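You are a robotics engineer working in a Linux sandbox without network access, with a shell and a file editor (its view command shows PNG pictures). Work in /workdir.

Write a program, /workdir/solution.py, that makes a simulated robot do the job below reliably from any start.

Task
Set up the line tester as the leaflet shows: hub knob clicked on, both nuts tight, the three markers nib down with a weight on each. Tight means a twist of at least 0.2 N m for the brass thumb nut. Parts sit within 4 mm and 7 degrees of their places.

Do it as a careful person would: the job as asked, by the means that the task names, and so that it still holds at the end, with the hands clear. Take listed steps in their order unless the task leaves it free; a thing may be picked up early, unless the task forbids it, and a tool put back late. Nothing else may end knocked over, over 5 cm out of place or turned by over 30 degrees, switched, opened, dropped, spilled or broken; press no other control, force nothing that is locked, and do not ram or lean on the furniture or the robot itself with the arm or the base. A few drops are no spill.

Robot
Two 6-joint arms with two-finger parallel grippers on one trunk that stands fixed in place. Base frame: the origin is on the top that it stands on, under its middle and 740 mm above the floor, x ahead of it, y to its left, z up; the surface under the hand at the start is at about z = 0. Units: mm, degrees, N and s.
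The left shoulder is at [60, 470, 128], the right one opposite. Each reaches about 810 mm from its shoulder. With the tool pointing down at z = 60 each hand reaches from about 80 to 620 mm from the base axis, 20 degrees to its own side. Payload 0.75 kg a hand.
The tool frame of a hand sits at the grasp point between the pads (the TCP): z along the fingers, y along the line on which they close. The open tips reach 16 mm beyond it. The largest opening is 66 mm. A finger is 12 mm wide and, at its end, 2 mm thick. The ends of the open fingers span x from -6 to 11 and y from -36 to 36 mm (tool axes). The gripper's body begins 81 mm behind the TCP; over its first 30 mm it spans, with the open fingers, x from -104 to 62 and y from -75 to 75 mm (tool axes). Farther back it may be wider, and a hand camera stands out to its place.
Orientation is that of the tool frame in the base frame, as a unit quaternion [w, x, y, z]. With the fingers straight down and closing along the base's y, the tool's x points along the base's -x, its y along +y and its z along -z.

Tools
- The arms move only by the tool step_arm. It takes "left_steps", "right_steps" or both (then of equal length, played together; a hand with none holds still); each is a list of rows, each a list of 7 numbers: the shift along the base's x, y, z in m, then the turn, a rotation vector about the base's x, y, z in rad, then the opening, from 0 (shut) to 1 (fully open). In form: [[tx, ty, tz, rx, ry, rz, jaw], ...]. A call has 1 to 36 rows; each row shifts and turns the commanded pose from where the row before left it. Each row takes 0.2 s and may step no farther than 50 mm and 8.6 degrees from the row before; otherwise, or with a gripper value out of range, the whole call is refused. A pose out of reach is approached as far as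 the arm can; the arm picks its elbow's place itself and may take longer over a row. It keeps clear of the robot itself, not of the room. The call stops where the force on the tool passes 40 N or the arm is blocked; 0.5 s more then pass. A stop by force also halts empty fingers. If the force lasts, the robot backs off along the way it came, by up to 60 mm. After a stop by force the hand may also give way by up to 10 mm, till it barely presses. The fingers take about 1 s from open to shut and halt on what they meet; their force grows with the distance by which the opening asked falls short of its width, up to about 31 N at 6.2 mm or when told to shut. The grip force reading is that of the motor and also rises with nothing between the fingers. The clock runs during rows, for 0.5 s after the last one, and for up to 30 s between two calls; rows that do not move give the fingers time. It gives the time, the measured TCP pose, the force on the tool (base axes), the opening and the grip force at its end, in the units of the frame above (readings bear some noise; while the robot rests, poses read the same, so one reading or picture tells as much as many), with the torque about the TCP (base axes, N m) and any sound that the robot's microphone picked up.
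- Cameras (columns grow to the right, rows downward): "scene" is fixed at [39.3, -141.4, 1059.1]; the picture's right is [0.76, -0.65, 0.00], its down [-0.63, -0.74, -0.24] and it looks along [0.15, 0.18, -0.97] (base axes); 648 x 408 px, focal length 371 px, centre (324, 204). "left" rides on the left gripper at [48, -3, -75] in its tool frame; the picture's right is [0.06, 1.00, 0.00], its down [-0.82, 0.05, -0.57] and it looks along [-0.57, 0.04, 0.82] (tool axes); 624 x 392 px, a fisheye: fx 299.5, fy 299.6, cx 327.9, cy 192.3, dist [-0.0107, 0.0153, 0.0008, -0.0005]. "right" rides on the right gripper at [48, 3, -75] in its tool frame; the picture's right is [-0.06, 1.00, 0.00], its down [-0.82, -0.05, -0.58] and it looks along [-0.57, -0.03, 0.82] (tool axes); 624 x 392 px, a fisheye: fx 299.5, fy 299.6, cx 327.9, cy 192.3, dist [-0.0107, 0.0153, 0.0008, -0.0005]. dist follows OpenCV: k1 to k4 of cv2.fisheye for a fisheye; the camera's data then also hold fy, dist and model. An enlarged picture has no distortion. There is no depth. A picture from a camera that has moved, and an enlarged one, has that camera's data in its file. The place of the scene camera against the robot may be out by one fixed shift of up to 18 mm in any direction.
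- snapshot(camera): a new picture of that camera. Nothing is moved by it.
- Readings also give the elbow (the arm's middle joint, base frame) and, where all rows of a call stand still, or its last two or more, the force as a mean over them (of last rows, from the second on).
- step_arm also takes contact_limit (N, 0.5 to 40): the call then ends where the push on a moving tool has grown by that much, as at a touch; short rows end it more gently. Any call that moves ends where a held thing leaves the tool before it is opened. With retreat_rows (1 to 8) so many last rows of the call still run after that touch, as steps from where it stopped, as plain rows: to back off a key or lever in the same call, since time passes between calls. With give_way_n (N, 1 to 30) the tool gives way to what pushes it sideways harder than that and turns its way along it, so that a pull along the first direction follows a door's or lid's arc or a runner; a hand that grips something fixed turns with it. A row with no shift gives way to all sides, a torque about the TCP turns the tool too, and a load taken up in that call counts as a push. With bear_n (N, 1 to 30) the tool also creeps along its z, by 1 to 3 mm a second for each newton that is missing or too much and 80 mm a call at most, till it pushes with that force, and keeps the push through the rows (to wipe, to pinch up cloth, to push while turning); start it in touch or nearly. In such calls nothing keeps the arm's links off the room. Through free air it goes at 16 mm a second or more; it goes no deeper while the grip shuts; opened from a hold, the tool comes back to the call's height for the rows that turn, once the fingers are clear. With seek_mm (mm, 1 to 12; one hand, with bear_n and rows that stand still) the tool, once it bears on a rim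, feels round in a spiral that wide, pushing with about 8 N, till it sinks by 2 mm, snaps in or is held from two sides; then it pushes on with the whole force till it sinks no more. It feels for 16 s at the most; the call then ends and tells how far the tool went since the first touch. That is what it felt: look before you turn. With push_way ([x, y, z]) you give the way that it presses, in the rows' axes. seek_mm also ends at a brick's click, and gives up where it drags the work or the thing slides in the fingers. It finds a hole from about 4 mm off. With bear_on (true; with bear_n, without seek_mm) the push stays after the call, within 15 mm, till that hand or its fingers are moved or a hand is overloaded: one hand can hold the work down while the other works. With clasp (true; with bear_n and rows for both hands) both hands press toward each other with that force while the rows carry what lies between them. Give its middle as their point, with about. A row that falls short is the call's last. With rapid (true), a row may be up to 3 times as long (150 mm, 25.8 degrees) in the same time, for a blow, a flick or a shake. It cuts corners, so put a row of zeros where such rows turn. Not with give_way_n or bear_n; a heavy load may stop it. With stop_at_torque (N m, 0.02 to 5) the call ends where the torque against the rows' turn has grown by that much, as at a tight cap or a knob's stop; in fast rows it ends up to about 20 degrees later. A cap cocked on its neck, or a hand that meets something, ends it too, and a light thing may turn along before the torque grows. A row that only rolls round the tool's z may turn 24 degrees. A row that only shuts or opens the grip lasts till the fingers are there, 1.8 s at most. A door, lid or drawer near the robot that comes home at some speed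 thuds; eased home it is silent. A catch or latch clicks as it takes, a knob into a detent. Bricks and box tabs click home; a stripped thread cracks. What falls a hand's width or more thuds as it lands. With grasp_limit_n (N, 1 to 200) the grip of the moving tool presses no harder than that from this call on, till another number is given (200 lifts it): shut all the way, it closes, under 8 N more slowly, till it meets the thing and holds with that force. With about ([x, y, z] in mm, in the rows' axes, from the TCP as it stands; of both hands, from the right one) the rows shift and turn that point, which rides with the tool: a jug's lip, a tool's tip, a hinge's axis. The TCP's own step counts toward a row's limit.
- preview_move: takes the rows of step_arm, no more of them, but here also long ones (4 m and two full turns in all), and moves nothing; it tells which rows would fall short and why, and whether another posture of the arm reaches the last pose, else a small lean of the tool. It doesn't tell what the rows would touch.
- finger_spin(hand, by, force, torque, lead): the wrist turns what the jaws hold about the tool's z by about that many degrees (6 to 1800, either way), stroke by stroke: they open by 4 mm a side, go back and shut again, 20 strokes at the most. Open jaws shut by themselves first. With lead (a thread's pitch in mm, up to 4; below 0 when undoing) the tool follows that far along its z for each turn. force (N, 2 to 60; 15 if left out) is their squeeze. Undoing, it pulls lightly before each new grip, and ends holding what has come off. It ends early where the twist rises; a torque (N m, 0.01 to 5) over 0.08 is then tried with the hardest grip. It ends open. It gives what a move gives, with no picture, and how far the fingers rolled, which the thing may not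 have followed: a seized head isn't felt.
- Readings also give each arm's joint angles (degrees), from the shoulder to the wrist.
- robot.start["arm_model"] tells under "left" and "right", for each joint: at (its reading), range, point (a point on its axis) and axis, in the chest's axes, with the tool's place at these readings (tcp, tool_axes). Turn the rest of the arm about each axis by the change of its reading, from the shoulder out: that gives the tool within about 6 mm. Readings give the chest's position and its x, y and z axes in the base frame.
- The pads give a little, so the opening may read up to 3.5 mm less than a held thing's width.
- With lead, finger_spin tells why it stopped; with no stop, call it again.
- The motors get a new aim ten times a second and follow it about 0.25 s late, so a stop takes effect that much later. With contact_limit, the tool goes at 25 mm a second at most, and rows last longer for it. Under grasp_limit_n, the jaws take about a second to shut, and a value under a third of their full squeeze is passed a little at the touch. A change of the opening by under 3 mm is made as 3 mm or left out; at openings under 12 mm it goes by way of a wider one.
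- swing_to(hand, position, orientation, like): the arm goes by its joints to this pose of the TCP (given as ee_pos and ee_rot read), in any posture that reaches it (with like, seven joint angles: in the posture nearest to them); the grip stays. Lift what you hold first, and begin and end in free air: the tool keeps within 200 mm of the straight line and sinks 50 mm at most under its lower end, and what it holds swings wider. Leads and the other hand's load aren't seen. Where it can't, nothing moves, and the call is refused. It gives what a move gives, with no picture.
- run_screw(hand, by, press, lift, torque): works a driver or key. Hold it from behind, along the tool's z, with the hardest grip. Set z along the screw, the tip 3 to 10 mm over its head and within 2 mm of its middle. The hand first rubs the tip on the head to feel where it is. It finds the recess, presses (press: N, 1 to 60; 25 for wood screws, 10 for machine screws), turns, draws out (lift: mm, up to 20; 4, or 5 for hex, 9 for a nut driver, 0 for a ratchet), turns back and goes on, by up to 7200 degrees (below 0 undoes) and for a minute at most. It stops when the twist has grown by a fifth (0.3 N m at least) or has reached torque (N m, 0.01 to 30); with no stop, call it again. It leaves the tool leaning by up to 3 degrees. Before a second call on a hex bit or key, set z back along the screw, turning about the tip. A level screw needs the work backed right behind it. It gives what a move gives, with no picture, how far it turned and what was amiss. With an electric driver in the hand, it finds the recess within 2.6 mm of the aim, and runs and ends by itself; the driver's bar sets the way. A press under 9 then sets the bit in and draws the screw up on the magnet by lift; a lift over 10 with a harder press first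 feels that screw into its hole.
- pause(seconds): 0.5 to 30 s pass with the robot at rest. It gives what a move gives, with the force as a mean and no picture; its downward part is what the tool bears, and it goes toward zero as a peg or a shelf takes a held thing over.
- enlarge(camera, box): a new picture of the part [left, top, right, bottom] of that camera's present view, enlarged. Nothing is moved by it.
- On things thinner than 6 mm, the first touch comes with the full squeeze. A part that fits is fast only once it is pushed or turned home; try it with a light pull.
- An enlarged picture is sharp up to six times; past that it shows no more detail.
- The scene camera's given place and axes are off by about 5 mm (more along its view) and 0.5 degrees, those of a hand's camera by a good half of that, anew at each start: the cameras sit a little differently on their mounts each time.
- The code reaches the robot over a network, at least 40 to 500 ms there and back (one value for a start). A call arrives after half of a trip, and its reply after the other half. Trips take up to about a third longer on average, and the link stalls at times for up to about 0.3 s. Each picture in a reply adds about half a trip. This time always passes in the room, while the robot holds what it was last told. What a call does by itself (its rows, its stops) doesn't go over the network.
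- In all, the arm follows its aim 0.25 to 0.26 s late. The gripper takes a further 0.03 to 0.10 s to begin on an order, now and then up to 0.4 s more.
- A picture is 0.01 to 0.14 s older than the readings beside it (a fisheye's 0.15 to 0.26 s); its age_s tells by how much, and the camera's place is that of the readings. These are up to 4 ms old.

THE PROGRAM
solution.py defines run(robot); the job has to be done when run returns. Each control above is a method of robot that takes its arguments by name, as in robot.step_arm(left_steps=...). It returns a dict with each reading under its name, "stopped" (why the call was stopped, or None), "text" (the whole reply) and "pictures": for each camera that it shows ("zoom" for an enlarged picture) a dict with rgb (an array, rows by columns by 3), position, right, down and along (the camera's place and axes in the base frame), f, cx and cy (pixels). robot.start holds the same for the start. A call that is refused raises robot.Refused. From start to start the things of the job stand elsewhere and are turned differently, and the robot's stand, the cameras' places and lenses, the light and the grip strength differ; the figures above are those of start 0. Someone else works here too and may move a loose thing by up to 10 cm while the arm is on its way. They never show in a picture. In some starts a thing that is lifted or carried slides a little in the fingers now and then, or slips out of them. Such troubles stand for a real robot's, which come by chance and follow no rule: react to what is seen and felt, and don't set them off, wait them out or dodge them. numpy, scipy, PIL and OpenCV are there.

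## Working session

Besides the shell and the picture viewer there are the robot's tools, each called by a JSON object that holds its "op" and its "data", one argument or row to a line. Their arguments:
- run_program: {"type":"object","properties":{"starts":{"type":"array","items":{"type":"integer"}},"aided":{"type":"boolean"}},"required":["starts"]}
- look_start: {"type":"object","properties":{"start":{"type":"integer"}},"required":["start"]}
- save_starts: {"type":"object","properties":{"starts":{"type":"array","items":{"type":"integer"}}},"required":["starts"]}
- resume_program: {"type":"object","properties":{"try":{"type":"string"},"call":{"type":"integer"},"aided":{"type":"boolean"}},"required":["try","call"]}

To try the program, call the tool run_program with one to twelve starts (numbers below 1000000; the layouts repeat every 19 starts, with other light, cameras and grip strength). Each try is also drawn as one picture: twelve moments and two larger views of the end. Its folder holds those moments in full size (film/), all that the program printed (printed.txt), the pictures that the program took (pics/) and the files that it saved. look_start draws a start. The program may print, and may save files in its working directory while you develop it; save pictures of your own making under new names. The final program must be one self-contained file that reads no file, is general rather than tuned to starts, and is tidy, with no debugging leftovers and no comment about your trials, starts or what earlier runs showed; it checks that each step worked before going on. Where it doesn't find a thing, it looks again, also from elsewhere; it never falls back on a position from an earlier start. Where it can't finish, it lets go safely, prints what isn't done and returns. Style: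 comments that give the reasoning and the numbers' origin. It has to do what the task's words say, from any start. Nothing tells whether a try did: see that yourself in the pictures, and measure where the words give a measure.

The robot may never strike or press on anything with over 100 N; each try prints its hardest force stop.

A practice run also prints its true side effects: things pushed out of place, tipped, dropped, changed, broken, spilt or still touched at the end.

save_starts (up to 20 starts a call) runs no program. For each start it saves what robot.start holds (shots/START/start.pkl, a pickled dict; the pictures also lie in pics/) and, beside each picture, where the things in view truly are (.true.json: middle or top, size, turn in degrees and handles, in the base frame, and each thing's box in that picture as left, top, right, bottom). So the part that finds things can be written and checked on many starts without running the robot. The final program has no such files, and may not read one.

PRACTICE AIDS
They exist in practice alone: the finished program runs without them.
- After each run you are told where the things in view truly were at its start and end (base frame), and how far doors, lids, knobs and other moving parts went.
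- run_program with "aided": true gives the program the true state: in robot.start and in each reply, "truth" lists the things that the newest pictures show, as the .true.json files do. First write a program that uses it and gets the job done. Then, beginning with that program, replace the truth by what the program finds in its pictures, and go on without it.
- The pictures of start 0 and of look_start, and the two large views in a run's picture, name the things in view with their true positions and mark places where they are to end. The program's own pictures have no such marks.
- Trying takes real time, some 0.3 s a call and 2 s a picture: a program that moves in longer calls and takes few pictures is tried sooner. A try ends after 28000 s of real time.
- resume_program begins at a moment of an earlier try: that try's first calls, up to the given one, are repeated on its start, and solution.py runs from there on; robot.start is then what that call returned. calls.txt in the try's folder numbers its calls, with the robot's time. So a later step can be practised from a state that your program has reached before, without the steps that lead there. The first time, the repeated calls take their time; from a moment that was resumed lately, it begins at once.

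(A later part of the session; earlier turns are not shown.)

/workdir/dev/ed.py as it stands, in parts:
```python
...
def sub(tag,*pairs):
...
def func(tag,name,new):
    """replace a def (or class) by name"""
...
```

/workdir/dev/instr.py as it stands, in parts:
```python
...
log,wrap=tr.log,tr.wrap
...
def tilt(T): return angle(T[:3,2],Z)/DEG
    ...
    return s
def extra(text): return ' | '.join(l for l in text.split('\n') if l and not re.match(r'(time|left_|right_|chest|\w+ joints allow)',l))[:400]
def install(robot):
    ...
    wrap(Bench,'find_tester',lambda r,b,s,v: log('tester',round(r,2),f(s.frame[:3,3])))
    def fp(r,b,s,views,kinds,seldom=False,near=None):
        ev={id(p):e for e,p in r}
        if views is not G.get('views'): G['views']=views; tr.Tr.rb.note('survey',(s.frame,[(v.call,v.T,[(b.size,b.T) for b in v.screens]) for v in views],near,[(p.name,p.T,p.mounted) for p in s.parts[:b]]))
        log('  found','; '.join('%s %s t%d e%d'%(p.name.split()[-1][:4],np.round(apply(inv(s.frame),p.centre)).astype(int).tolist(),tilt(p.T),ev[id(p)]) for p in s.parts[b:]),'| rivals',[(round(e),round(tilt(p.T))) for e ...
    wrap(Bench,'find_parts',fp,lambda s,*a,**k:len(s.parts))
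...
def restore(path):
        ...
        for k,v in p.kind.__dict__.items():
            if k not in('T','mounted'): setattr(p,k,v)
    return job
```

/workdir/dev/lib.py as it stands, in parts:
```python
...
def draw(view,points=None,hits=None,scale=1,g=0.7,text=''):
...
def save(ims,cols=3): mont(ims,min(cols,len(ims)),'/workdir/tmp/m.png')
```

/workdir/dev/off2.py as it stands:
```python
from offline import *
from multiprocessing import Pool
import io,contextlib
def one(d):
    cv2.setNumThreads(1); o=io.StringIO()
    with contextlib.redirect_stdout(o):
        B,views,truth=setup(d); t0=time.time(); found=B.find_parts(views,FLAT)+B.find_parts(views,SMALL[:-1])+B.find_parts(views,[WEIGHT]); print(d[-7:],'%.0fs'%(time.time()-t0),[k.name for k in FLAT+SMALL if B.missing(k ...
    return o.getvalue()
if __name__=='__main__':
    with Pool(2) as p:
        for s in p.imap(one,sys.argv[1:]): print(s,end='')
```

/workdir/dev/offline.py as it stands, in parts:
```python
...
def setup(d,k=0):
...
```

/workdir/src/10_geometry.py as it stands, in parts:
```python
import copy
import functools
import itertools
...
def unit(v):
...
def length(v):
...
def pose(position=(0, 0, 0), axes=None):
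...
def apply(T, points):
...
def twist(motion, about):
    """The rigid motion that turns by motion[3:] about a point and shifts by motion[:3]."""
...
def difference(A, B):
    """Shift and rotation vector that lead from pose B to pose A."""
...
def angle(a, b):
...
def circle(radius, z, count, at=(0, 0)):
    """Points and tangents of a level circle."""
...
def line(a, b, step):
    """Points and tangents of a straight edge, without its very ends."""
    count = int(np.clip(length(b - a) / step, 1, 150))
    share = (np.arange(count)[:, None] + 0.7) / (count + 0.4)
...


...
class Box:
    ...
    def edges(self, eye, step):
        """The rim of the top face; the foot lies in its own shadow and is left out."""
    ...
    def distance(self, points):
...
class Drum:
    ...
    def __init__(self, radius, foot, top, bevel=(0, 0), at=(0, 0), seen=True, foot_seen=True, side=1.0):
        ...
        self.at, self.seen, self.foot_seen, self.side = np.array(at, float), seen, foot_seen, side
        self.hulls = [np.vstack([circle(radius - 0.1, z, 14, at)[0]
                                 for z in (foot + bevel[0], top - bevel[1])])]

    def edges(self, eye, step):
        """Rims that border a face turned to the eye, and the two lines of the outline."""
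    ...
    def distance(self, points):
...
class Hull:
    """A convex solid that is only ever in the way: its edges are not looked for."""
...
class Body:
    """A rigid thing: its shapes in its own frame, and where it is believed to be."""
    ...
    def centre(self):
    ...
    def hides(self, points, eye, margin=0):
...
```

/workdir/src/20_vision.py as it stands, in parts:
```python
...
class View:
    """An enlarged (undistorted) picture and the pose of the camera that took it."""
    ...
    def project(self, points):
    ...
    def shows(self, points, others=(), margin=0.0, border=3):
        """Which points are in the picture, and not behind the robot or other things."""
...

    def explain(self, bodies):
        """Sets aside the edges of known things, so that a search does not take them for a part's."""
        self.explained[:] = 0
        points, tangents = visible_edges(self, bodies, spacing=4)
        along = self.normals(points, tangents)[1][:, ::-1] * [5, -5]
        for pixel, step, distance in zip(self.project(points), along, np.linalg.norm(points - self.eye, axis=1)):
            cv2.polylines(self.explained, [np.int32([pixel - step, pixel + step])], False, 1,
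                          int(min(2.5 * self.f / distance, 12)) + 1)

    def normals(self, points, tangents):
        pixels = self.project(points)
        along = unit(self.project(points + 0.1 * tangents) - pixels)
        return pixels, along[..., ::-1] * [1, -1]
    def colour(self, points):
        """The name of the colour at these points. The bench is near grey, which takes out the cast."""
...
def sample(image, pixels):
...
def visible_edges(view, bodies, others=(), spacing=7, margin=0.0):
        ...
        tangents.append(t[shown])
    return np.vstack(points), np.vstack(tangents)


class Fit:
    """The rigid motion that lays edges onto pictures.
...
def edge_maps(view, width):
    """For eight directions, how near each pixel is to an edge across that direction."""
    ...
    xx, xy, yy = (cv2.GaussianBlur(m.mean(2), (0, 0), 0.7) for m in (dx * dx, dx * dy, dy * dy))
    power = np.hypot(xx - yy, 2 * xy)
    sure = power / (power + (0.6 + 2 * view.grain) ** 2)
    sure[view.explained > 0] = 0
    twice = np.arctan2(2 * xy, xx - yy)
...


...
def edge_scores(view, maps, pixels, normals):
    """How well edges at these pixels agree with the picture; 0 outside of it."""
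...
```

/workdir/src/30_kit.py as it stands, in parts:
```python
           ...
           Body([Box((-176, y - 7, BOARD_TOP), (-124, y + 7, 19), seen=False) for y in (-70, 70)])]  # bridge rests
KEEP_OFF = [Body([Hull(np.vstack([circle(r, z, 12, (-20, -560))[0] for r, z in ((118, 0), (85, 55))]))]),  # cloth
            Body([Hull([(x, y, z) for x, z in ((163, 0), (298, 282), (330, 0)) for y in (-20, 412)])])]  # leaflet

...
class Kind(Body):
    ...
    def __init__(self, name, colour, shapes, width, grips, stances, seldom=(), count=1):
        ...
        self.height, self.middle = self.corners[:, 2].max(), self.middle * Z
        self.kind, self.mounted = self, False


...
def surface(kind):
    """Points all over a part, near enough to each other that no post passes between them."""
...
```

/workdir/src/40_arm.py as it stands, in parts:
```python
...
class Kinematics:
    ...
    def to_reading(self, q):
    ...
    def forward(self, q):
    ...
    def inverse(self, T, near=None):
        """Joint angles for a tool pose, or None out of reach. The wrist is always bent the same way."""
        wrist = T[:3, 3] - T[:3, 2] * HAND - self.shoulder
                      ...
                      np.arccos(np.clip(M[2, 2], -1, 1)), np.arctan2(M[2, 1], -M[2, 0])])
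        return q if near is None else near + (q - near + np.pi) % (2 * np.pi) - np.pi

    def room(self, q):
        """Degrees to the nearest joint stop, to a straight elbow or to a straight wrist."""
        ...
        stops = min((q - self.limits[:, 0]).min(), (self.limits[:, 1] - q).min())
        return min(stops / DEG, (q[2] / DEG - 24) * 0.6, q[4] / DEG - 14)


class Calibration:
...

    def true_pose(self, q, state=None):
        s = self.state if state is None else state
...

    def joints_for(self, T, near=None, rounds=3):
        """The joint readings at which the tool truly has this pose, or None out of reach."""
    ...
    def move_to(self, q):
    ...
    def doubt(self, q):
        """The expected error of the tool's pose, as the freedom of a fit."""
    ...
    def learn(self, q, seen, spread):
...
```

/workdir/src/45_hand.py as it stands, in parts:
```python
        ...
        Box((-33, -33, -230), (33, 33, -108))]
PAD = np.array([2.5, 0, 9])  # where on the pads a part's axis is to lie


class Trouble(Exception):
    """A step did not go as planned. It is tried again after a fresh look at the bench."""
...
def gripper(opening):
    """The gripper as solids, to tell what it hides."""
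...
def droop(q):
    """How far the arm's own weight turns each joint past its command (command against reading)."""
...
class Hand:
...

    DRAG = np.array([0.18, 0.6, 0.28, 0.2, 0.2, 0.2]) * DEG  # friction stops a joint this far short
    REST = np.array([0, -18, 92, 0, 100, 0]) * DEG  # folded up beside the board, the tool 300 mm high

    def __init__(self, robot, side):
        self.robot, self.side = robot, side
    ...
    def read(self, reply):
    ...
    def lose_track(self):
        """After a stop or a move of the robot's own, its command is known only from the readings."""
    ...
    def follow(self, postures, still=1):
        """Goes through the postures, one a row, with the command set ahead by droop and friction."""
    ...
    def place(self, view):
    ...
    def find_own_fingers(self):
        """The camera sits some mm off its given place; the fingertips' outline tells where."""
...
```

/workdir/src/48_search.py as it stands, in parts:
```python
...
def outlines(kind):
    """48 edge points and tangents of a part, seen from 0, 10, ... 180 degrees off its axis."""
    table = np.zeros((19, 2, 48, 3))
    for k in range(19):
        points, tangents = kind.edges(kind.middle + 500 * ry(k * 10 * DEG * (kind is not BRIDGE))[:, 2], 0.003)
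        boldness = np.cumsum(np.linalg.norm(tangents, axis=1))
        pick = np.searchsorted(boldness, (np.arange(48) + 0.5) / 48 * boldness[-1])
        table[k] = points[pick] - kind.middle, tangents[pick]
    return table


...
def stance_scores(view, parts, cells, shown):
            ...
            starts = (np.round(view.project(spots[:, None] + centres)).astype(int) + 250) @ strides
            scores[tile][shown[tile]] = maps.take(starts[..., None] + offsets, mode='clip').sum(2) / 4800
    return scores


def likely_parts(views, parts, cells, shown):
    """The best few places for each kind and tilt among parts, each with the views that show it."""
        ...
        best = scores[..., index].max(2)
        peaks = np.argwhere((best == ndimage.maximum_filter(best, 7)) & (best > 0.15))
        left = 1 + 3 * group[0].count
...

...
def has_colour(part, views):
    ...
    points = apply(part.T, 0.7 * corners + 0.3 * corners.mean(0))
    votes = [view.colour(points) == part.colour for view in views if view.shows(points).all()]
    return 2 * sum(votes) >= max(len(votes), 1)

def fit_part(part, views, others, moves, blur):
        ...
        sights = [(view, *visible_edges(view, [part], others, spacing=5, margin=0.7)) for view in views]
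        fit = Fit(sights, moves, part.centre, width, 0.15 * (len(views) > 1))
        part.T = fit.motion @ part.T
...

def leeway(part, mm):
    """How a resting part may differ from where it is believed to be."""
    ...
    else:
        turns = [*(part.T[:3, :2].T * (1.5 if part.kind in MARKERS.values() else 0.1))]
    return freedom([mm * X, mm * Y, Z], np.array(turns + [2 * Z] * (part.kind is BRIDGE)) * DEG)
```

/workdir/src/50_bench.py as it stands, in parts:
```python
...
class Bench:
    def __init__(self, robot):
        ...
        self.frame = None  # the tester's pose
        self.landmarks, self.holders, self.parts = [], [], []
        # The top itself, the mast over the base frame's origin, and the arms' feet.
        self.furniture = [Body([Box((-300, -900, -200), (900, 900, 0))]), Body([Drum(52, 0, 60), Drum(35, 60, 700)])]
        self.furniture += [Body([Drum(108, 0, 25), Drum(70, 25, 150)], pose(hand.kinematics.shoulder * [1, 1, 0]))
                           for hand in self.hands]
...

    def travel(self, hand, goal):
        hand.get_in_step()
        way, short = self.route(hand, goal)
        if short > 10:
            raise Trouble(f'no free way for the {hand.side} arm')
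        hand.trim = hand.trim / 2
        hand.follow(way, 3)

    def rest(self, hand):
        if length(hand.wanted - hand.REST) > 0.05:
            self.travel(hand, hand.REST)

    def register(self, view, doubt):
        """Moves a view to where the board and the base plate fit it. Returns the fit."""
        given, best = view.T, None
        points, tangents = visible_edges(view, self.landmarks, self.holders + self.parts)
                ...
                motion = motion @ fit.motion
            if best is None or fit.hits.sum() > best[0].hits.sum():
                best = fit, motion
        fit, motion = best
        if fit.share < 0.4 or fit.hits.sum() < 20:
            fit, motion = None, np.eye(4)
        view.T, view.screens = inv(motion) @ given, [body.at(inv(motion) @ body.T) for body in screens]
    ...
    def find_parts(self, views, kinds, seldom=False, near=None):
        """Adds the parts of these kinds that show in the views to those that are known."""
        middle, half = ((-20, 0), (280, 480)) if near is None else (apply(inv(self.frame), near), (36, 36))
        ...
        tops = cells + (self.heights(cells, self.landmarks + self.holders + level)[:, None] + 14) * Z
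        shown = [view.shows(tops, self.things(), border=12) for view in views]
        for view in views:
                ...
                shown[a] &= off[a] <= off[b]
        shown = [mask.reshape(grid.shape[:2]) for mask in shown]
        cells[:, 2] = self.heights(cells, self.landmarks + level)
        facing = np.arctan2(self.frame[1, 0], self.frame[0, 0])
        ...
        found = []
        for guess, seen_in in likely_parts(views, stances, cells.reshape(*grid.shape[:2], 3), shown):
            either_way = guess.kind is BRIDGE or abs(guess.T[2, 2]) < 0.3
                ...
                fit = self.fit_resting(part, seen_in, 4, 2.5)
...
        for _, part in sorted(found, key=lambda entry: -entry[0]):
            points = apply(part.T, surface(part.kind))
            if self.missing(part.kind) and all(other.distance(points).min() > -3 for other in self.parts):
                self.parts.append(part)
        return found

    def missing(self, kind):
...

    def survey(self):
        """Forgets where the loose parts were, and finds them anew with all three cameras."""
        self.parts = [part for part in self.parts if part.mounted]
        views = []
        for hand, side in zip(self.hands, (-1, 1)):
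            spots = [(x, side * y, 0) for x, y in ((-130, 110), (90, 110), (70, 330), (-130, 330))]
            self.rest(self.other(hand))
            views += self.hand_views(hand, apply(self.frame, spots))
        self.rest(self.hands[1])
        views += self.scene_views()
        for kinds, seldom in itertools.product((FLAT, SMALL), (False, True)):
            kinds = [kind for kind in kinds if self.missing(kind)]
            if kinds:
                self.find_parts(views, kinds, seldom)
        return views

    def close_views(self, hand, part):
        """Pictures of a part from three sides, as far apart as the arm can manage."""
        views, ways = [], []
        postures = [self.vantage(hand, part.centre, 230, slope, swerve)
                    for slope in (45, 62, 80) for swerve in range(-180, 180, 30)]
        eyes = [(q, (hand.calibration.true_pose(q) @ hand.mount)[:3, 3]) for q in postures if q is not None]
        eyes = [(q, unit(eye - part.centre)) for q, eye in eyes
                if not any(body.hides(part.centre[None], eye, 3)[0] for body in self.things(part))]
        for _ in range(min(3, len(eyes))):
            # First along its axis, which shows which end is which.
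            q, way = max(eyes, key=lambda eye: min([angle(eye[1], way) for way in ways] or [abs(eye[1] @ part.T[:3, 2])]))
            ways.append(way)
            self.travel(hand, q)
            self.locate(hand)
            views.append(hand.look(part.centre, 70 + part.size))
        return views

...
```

```bash
cd /workdir/dev && python - <<'E'
from ed import *
func('20','View.explain','''
    def explain(self, bodies):
        """Sets aside the outlines of known things, so that a search does not take them for a part's."""
        self.explained[:] = 0
        for body in [*self.screens, *bodies]:
            for hull in (solid.hulls[0] for solid in body.solids):
                for corners in (apply(body.T, hull), apply(body.T, hull[hull[:, 2] == hull[:, 2].max()])):
                    depth = (corners - self.eye) @ self.T[:3, 2]
                    if depth.min() > 5:
                        outline = cv2.convexHull(self.project(corners).round().astype(np.int32))
                        cv2.polylines(self.explained, [outline], True, 1, int(min(2 * self.f / depth.mean(), 12)) + 1)
''')
sub('10','int(np.clip(length(b - a) / step, 1, 150))','int(np.clip(length(b - a) / step, 1, 70))','circle(radius - 0.1, z, 14, at)','circle(radius - 0.1, z, 14 if radius < 60 else 28, at)')
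sub('20','''    power = np.hypot(xx - yy, 2 * xy)
    sure = power / (power + (0.6 + 2 * view.grain) ** 2)
''','''    step = np.sqrt(np.hypot(xx - yy, 2 * xy))
    sharp = cv2.morphologyEx(step, cv2.MORPH_TOPHAT, np.ones((7, 7), np.uint8))
    sharp *= step > 0.6 * cv2.dilate(step, np.ones((3, 3), np.uint8))  # a strong edge is no wider than a weak one
    sure = sharp ** 2 / (sharp ** 2 + (0.25 + view.grain) ** 2)
''')
sub('48','''        boldness = np.cumsum(np.linalg.norm(tangents, axis=1))
        pick = np.searchsorted(boldness, (np.arange(48) + 0.5) / 48 * boldness[-1])
''','''        down, right, _ = ((points - kind.middle) @ axes).T
        order = np.argsort(np.arctan2(down + right, down - right))
        boldness = np.cumsum(np.linalg.norm(tangents[order], axis=1))
        pick = order[np.searchsorted(boldness, (np.arange(48) + 0.5) / 48 * boldness[-1])]
''','''        points, tangents = kind.edges(kind.middle + 500 * ry(k * 10 * DEG * (kind is not BRIDGE))[:, 2], 0.003)
''','''        axes = ry(k * 10 * DEG * (kind is not BRIDGE))
        points, tangents = kind.edges(kind.middle + 500 * axes[:, 2], 0.003)
''','"""48 edge points and tangents of a part, seen','"""48 edge points and tangents all round a part, seen',
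'''            scores[tile][shown[tile]] = maps.take(starts[..., None] + offsets, mode='clip').sum(2) / 4800
''','''            sides = maps.take(offsets.T[:, None] + starts, mode='clip').reshape(4, 12, *starts.shape).sum(1, np.int16)
            # The roots favour a part that shows on all four sides over one long edge that fits well.
            scores[tile][shown[tile]] = np.sqrt(np.maximum(sides, 0)).mean(0) ** 2 / 1200
''','best > 0.15','best > 0.1')
sub('50','view.shows(tops, self.things(), border=12)','view.shows(tops, self.things() + self.furniture[1:], border=12)',
'''        shown = [mask.reshape(grid.shape[:2]) for mask in shown]
''','''        free = np.all([body.distance(tops) > 12 for body in self.holders[len(HOLDERS):] + self.furniture[1:]], axis=0)
        shown = [(mask & free).reshape(grid.shape[:2]) for mask in shown]
''')
sub('48','''    votes = [view.colour(points) == part.colour for view in views if view.shows(points).all()]
    return 2 * sum(votes) >= max(len(votes), 1)''','''    return 2 * sum(view.colour(points) == part.colour for view in views) >= len(views)''')
E
export OMP_NUM_THREADS=1 OPENBLAS_NUM_THREADS=1; python off2.py ../runs/010_start* | grep -v '^ *$' | sed 's/brid.t0:[0-9]*@FREE//g' | grep -v 'rivals *$'
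```

```text
_start0 21s [] slee:19 knob:16 weig:14 weig:11 weig:3
  rivals weig/t90:4@weig:14 weig/t89:4@FREE
_start1 20s [] slee:21 mark:19 mark:18 mark:15 knob:15 nut:13 slee:11 weig:11 weig:10 weig:6
start10 20s [] mark:21 slee:17 slee:15 mark:13 weig:18 
  BAD weight ev 5 [166.33 361.1   10.02] tilt 0 (d 6.9 true tilt 24)
 weig:5
  MISSED ('steel weight', (170.0, 358.0, 15.0)) 24
  rivals weig/t90:1@FREE
start11 21s [] mark:20 mark:19 slee:17 slee:16 nut:13 weig:16 weig:7 
  BAD weight ev 5 [281.91 377.97  12.37] tilt 89 (d 12.0 true tilt 90)
  MISSED ('steel weight', (270.0, 377.0, 12.0)) 90
  rivals weig/t90:1@weig:5
start12 20s [] slee:21 slee:21 mark:19 mark:17 mark:10 weig:10 weig:10 weig:9
  rivals weig/t89:3@FREE
start13 19s [] mark:21 bush:21 ring:20 mark:17 slee:15 knob:15 slee:12 weig:13 weig:9 weig:3
  rivals slee/t89:4@FREE slee/t90:4@FREE weig/t89:2@FREE weig/t89:2@FREE
_start2 18s [] knob:20 mark:16 slee:16 mark:7 weig:12 
  BAD weight ev 5 [ 415.5  -380.5    21.16] tilt 90 (d 613.9 true tilt 0)
 weig:3
  MISSED ('steel weight', (179.0, 368.0, 12.0)) 90
  rivals bush/t89:2@weig:5 weig/t89:2@weig:5 weig/t89:2@FREE
_start3 19s [] slee:20 knob:19 mark:17 mark:16 slee:12 weig:10 weig:6 
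  BAD weight ev 3 [ 447.42 -373.41   21.07] tilt 89 (d 635.1 true tilt 0)
  MISSED ('steel weight', (207.0, 374.0, 12.0)) 90
_start4 21s ['bush'] slee:20 slee:17 mark:15 mark:15 weig:21 weig:13 weig:10
  MISSED ('guide bush', (300.0, -380.0, 14.0)) 180
  rivals weig/t14:10@FREE slee/t90:4@weig:10 slee/t89:4@weig:10 weig/t0:2@FREE
_start7 18s [] knob:21 mark:21 bush:20 slee:20 nut:19 slee:19 mark:11 mark:11 bush:3 weig:10 weig:9 weig:4
  rivals weig/t90:4@FREE weig/t89:4@FREE weig/t90:4@FREE weig/t90:4@FREE weig/t89:4@FREE
_start8 18s [] slee:20 mark:18 mark:17 knob:17 weig:20 weig:19 
  BAD weight ev 4 [ 438.32 -317.46   12.03] tilt 89 (d 680.0 true tilt 0)
  MISSED ('steel weight', (200.0, 477.0, 12.0)) 90
  rivals  weig/t89:2@FREE bush/t89:2@FREE
_start9 18s [] nut:20 bush:18 nut:16 
  BAD red marker ev 14 [264.76 406.02  85.75] tilt 1 (d 5.1 true tilt 1)
 mark:11 slee:10 mark:5 weig:10 
  BAD weight ev 5 [ 441.49 -276.51   21.08] tilt 90 (d 647.7 true tilt 0)
 weig:5
  MISSED ('steel weight', (231.0, 391.0, 20.0)) 0
  MISSED ('red sample marker', (268.0, 405.0, 82.0)) 179
  rivals  weig/t90:5@FREE weig/t89:4@weig:5 weig/t90:3@weig:5 weig/t89:1@FREE
```

```bash
cd /workdir && grep -n "explained" src/*.py | cut -c1-160 && git status 2>&1 | head -2
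```

```text
src/20_vision.py:20:        self.explained = np.zeros(self.rgb.shape[:2], np.uint8)  # pixels that a search leaves aside
src/20_vision.py:50:        self.explained[:] = 0
src/20_vision.py:57:                        cv2.polylines(self.explained, [outline], True, 1, int(min(2 * self.f / depth.mean(), 12)) + 1)
src/20_vision.py:88:        peak &= sample(self.explained, pixels[:, None] + offset[..., None] * normals[:, None]) == 0
src/20_vision.py:180:    sure[view.explained > 0] = 0
bash: line 159: git: command not found
```

```bash
cd /workdir/dev && python - <<'E'
from ed import *
sub('20','''    return np.vstack(points), np.vstack(tangents)


class Fit''','''    points, tangents = np.vstack(points), np.vstack(tangents)
    new = view.explained[tuple(view.project(points).round().astype(int).T[::-1])] == 0
    return points[new], tangents[new]


class Fit''')
E
cat > cover.py <<'E'
from instr import *
import types
ims=[]
SP=eval(sys.argv[1]); D=int(sys.argv[2])
for d in ('../runs/010_start2','../runs/010_start8'):
    B=restore(d+'/ck_a.pkl').bench
    g=np.stack(np.meshgrid(np.arange(300,-340,-6),np.arange(520,-520,-6),[23],indexing='ij'),-1)[:,:,0]; P=apply(B.frame,g.reshape(-1,3))
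    n=0; eyes=[]
    for hand,side in zip(B.hands,(-1,1)):
        for x,y in SP:
            spot=apply(B.frame,(x,side*y,0))
            q=next((q for q in (B.vantage(hand,spot,D,s) for s in (80,70,60,90,50)) if q is not None),None)
            if q is None: print('none',side,x,y); continue
            T=hand.calibration.true_pose(q); v=View.__new__(View); v.T=T@hand.mount; v.f=867; v.size=np.array([1768,624]); v.centre=np.array([884,624]); v.screens=[gripper(66).at(T)]
            n=n+v.shows(P,B.holders+B.furniture[1:],border=12); eyes.append(v.eye)
    n=n.reshape(g.shape[:2]); im=cv2.resize(np.array([[0,0,160],[0,140,230],[0,200,120],[0,160,0]],np.uint8)[np.minimum(n,3)],None,fx=3,fy=3,interpolation=0)
    px=lambda p:(int((520-p[1])/2),int((300-p[0])/2))
    cv2.rectangle(im,px((140,380)),px((-180,-380)),(255,255,255))
    for k in eyes: cv2.circle(im,px(apply(inv(B.frame),k)),4,(255,0,0),-1)
    ims.append(im)
save(ims,2)
E
python cover.py "[(-190,60),(40,70),(110,250),(40,400),(-70,230),(-180,280),(-130,400)]" 330
```

```text
(no output)
```

View /workdir/tmp/m.png

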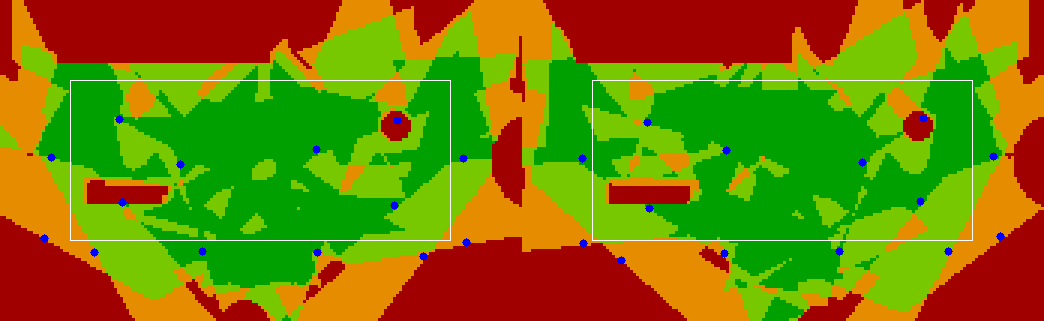

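```bash
cd /workdir/dev && sed -i 's/(80,70,60,90,50)/(105,95,85,75,65,55)/' cover.py && python cover.py "[(-150,70),(70,90),(100,320),(-50,250),(-200,270),(-110,410)]" 350
```

```text
(no output)
```

View /workdir/tmp/m.png

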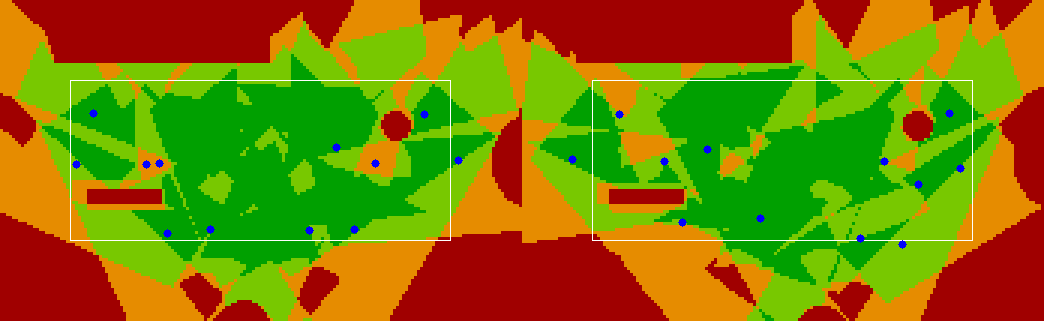

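```bash
cd /workdir/dev && sed -i 's/B.vantage(hand,spot,D,s) for s in (105,95,85,75,65,55)/B.vantage(hand,spot,D,s,-side*w) for s in (80,70,60,90,50)/; s/for x,y in SP/for x,y,w in SP/' cover.py && python cover.py "[(-150,70,0),(50,90,0),(80,300,0),(-30,450,90),(-150,350,80),(-140,380,-100)]" 350
```

```text
(no output)
```

View /workdir/tmp/m.png

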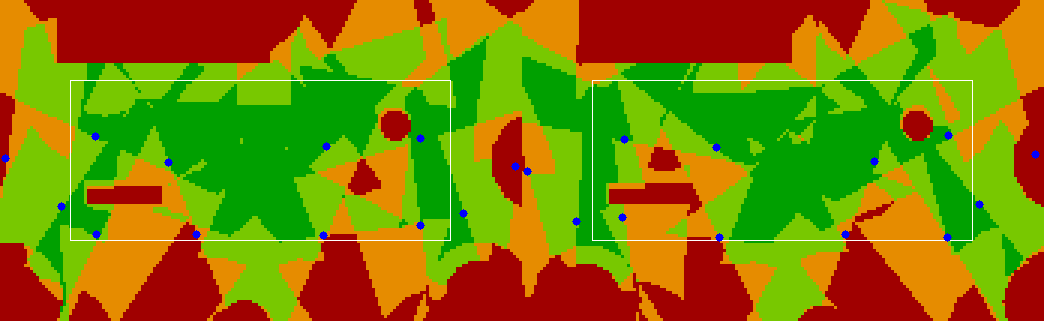

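```bash
cd /workdir/dev && cat > dbg.py <<'E'
from offline import *
ims=[]
for d in ('4','7','12'):
    B,views,truth=setup('../runs/010_start'+d); c=apply(B.frame,(-20,-520,10))
    v=min([v for v in views if v.shows(c[None])[0] and v.eye[2]<500],key=lambda v:np.abs(v.project(c)/v.size-.5).max())
    g=np.stack(np.meshgrid(np.arange(130,-170,-.75),np.arange(-370,-670,-.75),[5],indexing='ij'),-1)[:,:,0]
    im=sample(draw(v),v.project(apply(B.frame,g.reshape(-1,3))).reshape(400,400,2))
    for k in range(7):
        for j in range(7): cv2.circle(im,(int((k*50+30)/.75),int((j*50+30)/.75)),2,(0,0,255),-1)
    cv2.circle(im,(int(190/.75),int(150/.75)),int(118/.75),(255,0,0)); ims.append(im); print(apply(inv(B.frame),v.eye))
save(ims,3)
E
python dbg.py; grep -h -A8 -i cloth ../shots/*/pics/*.true.json | head -20
```

```text
Traceback (most recent call last):
  File "/workdir/dev/dbg.py", line 5, in <module>
    v=min([v for v in views if v.shows(c[None])[0] and v.eye[2]<500],key=lambda v:np.abs(v.project(c)/v.size-.5).max())
ValueError: min() iterable argument is empty
```

View /workdir/tmp/m.png

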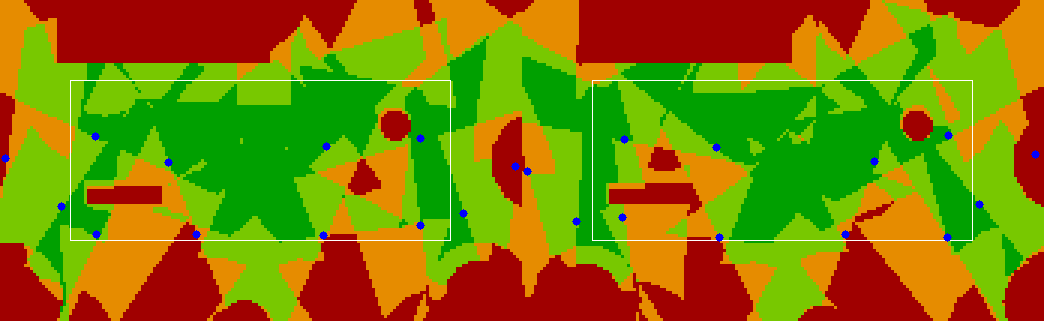

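```bash
cd /workdir/dev && sed -i 's/if v.shows(c\[None\])\[0\] and v.eye\[2\]<500/if v.inside(v.project(c))/' dbg.py && python dbg.py
```

```text
[-465.66 -463.44  927.3 ]
[-490.23  842.25 1041.64]
[-391.01  541.    928.95]
```

View /workdir/tmp/m.png

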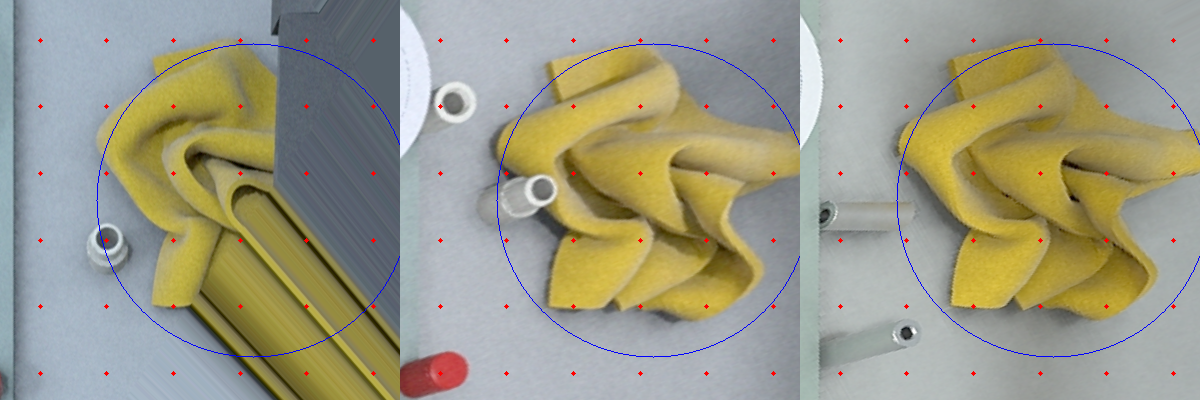

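```bash
cd /workdir/dev && python - <<'E'
from ed import *
sub('30','''KEEP_OFF = [Body([Hull(np.vstack([circle(r, z, 12, (-20, -560))[0] for r, z in ((118, 0), (85, 55))]))]),  # cloth
''','''CLOTH = [(28, -444), (8, -444), (-45, -492), (-45, -640), (15, -700), (100, -560), (85, -482)]
KEEP_OFF = [Body([Hull([(x, y, z) for x, y in CLOTH for z in (0, 15)] + [*circle(50, 50, 8, (15, -550))[0]]),
                  Box((-110, -645, 0), (-45, -484, 30), seen=False)]),
''')
sub('40','''"""Joint angles for a tool pose, or None out of reach. The wrist is always bent the same way."""''','''"""Joint angles for a tool pose, or None out of reach. The wrist bends down, or as in near."""''',
'''        return q if near is None else near''','''        if near is not None and near[4] < 0:
            q = q * [1, 1, 1, 1, -1, 1] + np.pi * np.array([0, 0, 0, 1, 0, 1])
        return q if near is None else near''','q[4] / DEG - 14','abs(q[4]) / DEG - 14')
func('40','Lens.covers','')
sub('45','''the tool 300 mm high
''','''the tool 300 mm high
    LEVEL = np.array([0, -25, 135, 0, -25, 0]) * DEG  # the same with the wrist bent up, for the card
''')
func('45','Hand.get_in_step','''
    def swing_to(self, q):
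        """Rows are relative; this is the one call that sets the command outright."""
        command = self.kinematics.forward(q - droop(q))
        try:
            self.read(self.robot.swing_to(
                hand=self.side, position=command[:3, 3].tolist(), like=self.kinematics.to_reading(q),
                orientation=np.roll(Rotation.from_matrix(command[:3, :3]).as_quat(), 1).tolist()))
        except self.robot.Refused:
            return False
        self.lose_track()
        if length(self.q - q) < 5 * DEG:
            self.wanted, self.command, self.in_step = q, command, True
        return self.in_step

    def get_in_step(self):
        """If this is refused, the estimate is still good to a few mm, which the next approach takes up."""
        return self.in_step or self.swing_to(self.wanted)
''')
func('45','Hand.look','''
    def look(self, point, radius):
        """A picture of so many mm round a point."""
        local = apply(inv(self.T @ self.mount), point)
        return self.picture(local, np.clip(radius / max(local[2], 1), 0.17, 0.95))

    def picture(self, direction, half):
        view = View(self.robot.enlarge(camera=self.side, box=self.lens.box(direction, half))['pictures']['zoom'])
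        q = self.kinematics.inverse(view.T @ inv(self.given_mount), self.q)
        self.q = self.q if q is None else q
        self.calibration.move_to(self.q)
        return self.place(view)
''')
sub('45','''PAD = np.array([2.5, 0, 9])  # where on the pads a part's axis is to lie
''','''PAD = np.array([2.5, 0, 9])  # where on the pads a part's axis is to lie
AHEAD = np.array([0, -0.36, 1])  # in a hand camera's axes, the middle of the band that the fingers leave free
''')
sub('48','''def leeway(''','''def refit(part, view, others, moves):
    """Fits a part in one close-up: from where it is believed to be, else from the best of many starts."""
    believed, about = part.T, part.centre
    points, tangents = visible_edges(view, [part], others, spacing=12)
    fits = [(0, fit_part(part, [view], others, moves, 3), part.T)]
    if fits[0][1].share < 0.8 and len(points):
        # Half of the starts only shift the part, since that is the likelier error.
        amounts = np.random.default_rng(0).normal(size=(3000, len(moves)))
        amounts[::2, 3:] = 0
        motions, surprise = amounts @ moves, 0.004 * (amounts ** 2).sum(1)
        moved = points + motions[:, None, :3] + np.cross(motions[:, None, 3:], points - about)
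        scores = edge_scores(view, edge_maps(view, 4), view.project(moved), view.normals(points, tangents)[1])
        for k in np.argsort(surprise - np.average(scores, 1, np.linalg.norm(tangents, axis=1)))[:4]:
            part.T = twist(motions[k], about) @ believed
            fits.append((0.02 + surprise[k], fit_part(part, [view], others, moves, 3), part.T))
    _, fit, part.T = max(fits, key=lambda entry: entry[1].share - entry[0])
    return fit


def leeway(''','(1.5 if part.kind in MARKERS.values() else 0.1)','(1.5 if part.kind in MARKERS.values() else 0.2)','[mm * X, mm * Y, Z]','[mm * X, mm * Y, 1.3 * Z]',
'0.15 * (len(views) > 1)','0.4 * (len(views) > 1)',
'def likely_parts(views, parts, cells, shown):','def likely_parts(views, parts, cells, shown, apart):','maximum_filter(best, 7)','maximum_filter(best, 2 * apart // CELL + 1)')
E
python - <<'E'
from ed import *
sub('50','''        self.landmarks, self.holders, self.parts = [], [], []
''','''        self.landmarks, self.holders, self.parts = [], [], []
        self.dots = collections.Counter()  # how often each hole's dot was seen in each colour
        self.chance = np.random.default_rng(0)  # so that a second search looks from other places
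''')
sub('10','import copy\n','import collections\nimport copy\n')
func('50','Bench.travel','''
    def travel(self, hand, goal):
        hand.get_in_step()
        if goal[4] * hand.wanted[4] < 0:  # rows cannot be trusted through a straight wrist
            this, that = (hand.REST, hand.LEVEL) if goal[4] < 0 else (hand.LEVEL, hand.REST)
            self.travel(hand, this)
            if not hand.swing_to(that):
                raise Trouble(f'the {hand.side} wrist does not bend over')
        way, short = self.route(hand, goal)
        if short > 10:
            raise Trouble(f'no free way for the {hand.side} arm')
        hand.trim = hand.trim / 2
        hand.follow(way, 3)
''')
sub('50','''            if best is None or fit.hits.sum() > best[0].hits.sum():
                best = fit, motion
        fit, motion = best
        if fit.share < 0.4 or fit.hits.sum() < 20:
''','''            surprise = length(np.linalg.solve(moves.T, difference(motion @ pose(about), pose(about)))) ** 2
            fits.append((fit, motion, surprise))
        # A shadow can pass for the board's edge, so a large correction needs many edges behind it.
        fit, motion, surprise = max(fits, key=lambda entry: entry[0].hits.sum() - entry[2] / 2)
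        if fit.share < 0.4 or fit.hits.sum() < 20 + surprise:
''','given, best = view.T, None','given, fits = view.T, []')
func('50','Bench.locate','''
    def locate(self, hand):
        """Learns from the tester in a wide picture where the hand truly is. Returns whether it could."""
        view = hand.picture(AHEAD, 0.95)
        fit = self.register(view, (hand.T[:3, 3], hand.calibration.doubt(hand.q)))
        if fit:
            hand.calibration.learn(hand.q, view.T @ inv(hand.mount), (1 + 300 / fit.hits.sum()) * fit.spread)
        hand.place(view)
        return fit is not None
''')
func('50','Bench.vantage','''
    def vantage(self, hand, point, distance, slopes, swerve=0):
        """A posture from which the camera sees a point clear of the fingers, at the first slope that allows it."""
        toward = point - hand.kinematics.shoulder
        heading = rz(np.arctan2(toward[1], toward[0]) + swerve * DEG)
        for slope in slopes:
            eye = point - distance * (heading @ ry((90 + slope) * DEG))[:, 2]
            axes = heading @ ry((103 + slope) * DEG)
            q = hand.calibration.joints_for(pose(eye - axes @ hand.mount[:3, 3], axes), rounds=1)
            if hand.kinematics.room(q) > 5 and self.clearance(hand, q) > 20:
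                return q
        return None

    def tour(self, hand, side, distance):
        """Seven postures that between them show one half of the bench best; the first is over the plate."""
        points = apply(self.frame, list(itertools.product(range(-280, 260, 25), range(0, side * 480, side * 25), [25])))
        spots = [(apply(self.frame, (-130, side * 110, 0)), 0)]
        spots += itertools.product(self.chance.choice(points, 30, replace=False), (-80, 0, 80))
        options = []
        for spot, swerve in spots:
            q = self.vantage(hand, spot, distance, (80, 68, 56), swerve)
            if q is not None:
                camera = hand.calibration.true_pose(q) @ hand.mount
                local = apply(inv(camera), points)
                seen = np.all(np.abs(local[:, :2] - AHEAD[:2] * local[:, 2:]) < (0.95, 0.29) * local[:, 2:], axis=1)
                for body in self.holders:
                    seen[seen] = ~body.hides(points[seen], camera[:3, 3], 8)
                options.append((q, seen))
        # Parts mostly lie on the board or next to it. Each further view of a place is worth a third.
        worth, stops = np.where(self.landmarks[0].distance(points) < 50, 1, 0.4), []
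        for k in range(min(7, len(options))):
            q, seen = max(options, key=lambda option: worth @ option[1]) if k else options[0]
            worth = np.where(seen, worth / 3, worth)
            stops.append(q)
        for k in range(1, len(stops)):
            stops[k:] = sorted(stops[k:], key=lambda q: length((q - stops[k - 1]) * [2, 2, 2, 1, 1, 1]))
        return stops
''')
func('50','Bench.hand_views','''
    def hand_views(self, hand, postures):
        """From each posture, three pictures side by side."""
        views, hand.jaw = [], OPEN
        for q in postures:
            self.travel(hand, q)
            if hand.mount is hand.given_mount:
                hand.find_own_fingers()
            self.locate(hand)
            views += [(hand.picture(AHEAD + x * X, 0.37), hand.q) for x in (-0.66, 0, 0.66)]
        for view, q in views:  # by now the arm is better known than it was at the first pictures
            T = hand.calibration.true_pose(q, hand.calibration.lasting_state())
            view.T, view.screens = T @ hand.mount, [hand.body().at(T)]
        return [view for view, _ in views]
''')
sub('40','''    def true_pose(''','''    def lasting_state(self):
        return np.r_[self.state[:20], np.zeros(6)]

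    def true_pose(''')
sub('50','''"""Adds the parts of these kinds that show in the views to those that are known."""''','''"""What in the views may be a part of these kinds, the likeliest first."""''',
'cells.reshape(*grid.shape[:2], 3), shown):','cells.reshape(*grid.shape[:2], 3), shown, 9 if near is None else 3):',
'''                if fit.evidence > 2 and self.is_borne(part):
                    found.append((fit.evidence / len(seen_in) ** 0.5, part))
        for _, part in sorted(found, key=lambda entry: -entry[0]):
            points = apply(part.T, surface(part.kind))
            if self.missing(part.kind) and all(other.distance(points).min() > -3 for other in self.parts):
                self.parts.append(part)
        return found
''','''                part.evidence = fit.evidence / len(seen_in) ** 0.5
                if part.evidence > 2 and self.is_borne(part):
                    found.append(part)
        return sorted(found, key=lambda part: -part.evidence)

    def admit(self, part):
        """Adds a part to the known ones, if one of its kind is missing and its place is free."""
        points = apply(part.T, surface(part.kind))
        if self.missing(part.kind) and all(other.distance(points).min() > -3 for other in self.parts):
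            self.parts.append(part)
        return part in self.parts
''')
func('50','Bench.survey','''
    def survey(self):
        """Finds all loose parts anew, with all three cameras."""
        views = []
        for hand, side in zip(self.hands, (-1, 1)):
            self.rest(self.other(hand))
            views += self.hand_views(hand, self.tour(hand, side, 335))
        self.rest(self.hands[1])
        views += self.scene_views()
        for view, y in itertools.product(views, HOLES):
            dot = apply(self.frame, circle(2, PLATE_TOP + 0.5, 8, (DOT_X, y))[0])
            if view.shows(dot, self.things(), 1).all():
                self.dots[y, view.colour(dot)] += 1
        self.parts = [part for part in self.parts if part.mounted]
        self.identify(views)

    def identify(self, views):
        """Large parts first: what is found no longer distracts from the rest, hence the repeats."""
        looks = 12
        for kinds, seldom in ((FLAT, False), (FLAT, True), (SMALL, False), (SMALL, False), (SMALL, True)):
            kinds = [kind for kind in kinds if self.missing(kind)]
            suspects = self.find_parts(views, kinds, seldom) if kinds else []
            while looks > 0 and (admitted := [part for part in suspects if self.admit(part)]):
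                suspects = [part for part in suspects if all(length(part.centre - new.centre) > 12 for new in admitted)]
                # Chance likenesses reach an evidence of about 10; which end is which shows only from near.
                for part in admitted:
                    if part.evidence < 14 or abs(part.T[2, 2]) < 0.99:
                        self.inspect(part)
                        looks -= 1
''')
func('50','Bench.close_views','''
    def close_views(self, hand, part):
        """Pictures of a part from three sides, as far apart as the arm can manage."""
        views, ways = [], []
        postures = [self.vantage(hand, part.centre, 190 + part.size, slopes, swerve)
                    for slopes in ((52, 64), (78, 90)) for swerve in range(-105, 106, 35)]
        eyes = [(q, (hand.calibration.true_pose(q) @ hand.mount)[:3, 3]) for q in postures if q is not None]
        eyes = [(q, unit(eye - part.centre)) for q, eye in eyes
                if not any(body.hides(part.centre[None], eye, 3)[0] for body in self.things(part)[1:])]
        for _ in range(min(3, len(eyes))):
            q, way = max(eyes, key=lambda eye: min([angle(eye[1], way) for way in ways] or [abs(eye[1] @ part.T[:3, 2])]))
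            ways.append(way)
            self.travel(hand, q)
            views.append(hand.look(part.centre, 60 + part.size))
        return views
''')
func('50','Bench.inspect','''
    def inspect(self, part):
        """Looks closely at a doubtful part, and puts in its place what is truly there, if anything."""
        hand = min(self.hands, key=lambda hand: length(hand.kinematics.shoulder - part.centre))
        self.rest(self.other(hand))
        views = self.close_views(hand, part)
        if views:
            self.parts.remove(part)
            kinds = [kind for kind in (FLAT if part.kind in FLAT else SMALL) if self.missing(kind)]
            any(self.admit(found) for found in self.find_parts(views, kinds, True, part.centre) if found.evidence > 14)
''')
sub('30','self.kind, self.mounted = self, False','self.kind, self.mounted, self.evidence = self, False, 0.0')
sub('dev/instr.py',"""        ev={id(p):e for e,p in r}
""","","""'; '.join('%s %s t%d e%d'%(p.name.split()[-1][:4],np.round(apply(inv(s.frame),p.centre)).astype(int).tolist(),tilt(p.T),ev[id(p)]) for p in s.parts[b:]),'| rivals',[(round(e),round(tilt(p.T))) for e,p in sorted(r,key=lambda x:-x[0])[1:4]] if near is not None else '')""",
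"""len(r),brief(r[:4]) if near is not None or len(kinds)<3 else '')
    wrap(Bench,'identify',lambda r,b,s,v: log('PARTS',brief([p for p in s.parts if not p.mounted]),'| missing',[k.name for k in FLAT+SMALL if s.missing(k)]))
    wrap(Bench,'inspect',None,lambda s,p: log(' inspect',brief([p])))""",
"def extra(text)","""def brief(ps): return '; '.join('%s %s t%d e%d'%(p.name.split()[-1][:4],str(np.round(apply(inv(G['bench'].frame),p.centre)).astype(int).tolist()).replace(' ',''),tilt(p.T)+.5,p.evidence) for p in ps)
def extra(text)""","if k not in('T','mounted')","if k not in('T','mounted','evidence')","def fp(r,b,s,views,kinds,seldom=False,near=None):","def fp(r,b,s,views,kinds,seldom=False,near=None):")
E
grep -n "def fp" -A8 instr.py | cut -c1-120
```

```text
40:    def fp(r,b,s,views,kinds,seldom=False,near=None):
41-        if views is not G.get('views'): G['views']=views; tr.Tr.rb.note('survey',(s.frame,[(v.call,v.T,[(b.size,b.T) 
42-        log('  found',len(r),brief(r[:4]) if near is not None or len(kinds)<3 else '')
43-    wrap(Bench,'identify',lambda r,b,s,v: log('PARTS',brief([p for p in s.parts if not p.mounted]),'| missing',[k.nam
44-    wrap(Bench,'inspect',None,lambda s,p: log(' inspect',brief([p])))
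45-    wrap(Bench,'find_parts',fp,lambda s,*a,**k:len(s.parts))
46-    fit0=lib.fit_part
47-    def fitp(part,views,*a,**k):
48-        r=fit0(part,views,*a,**k); G['fit']=(r,views); return r
```

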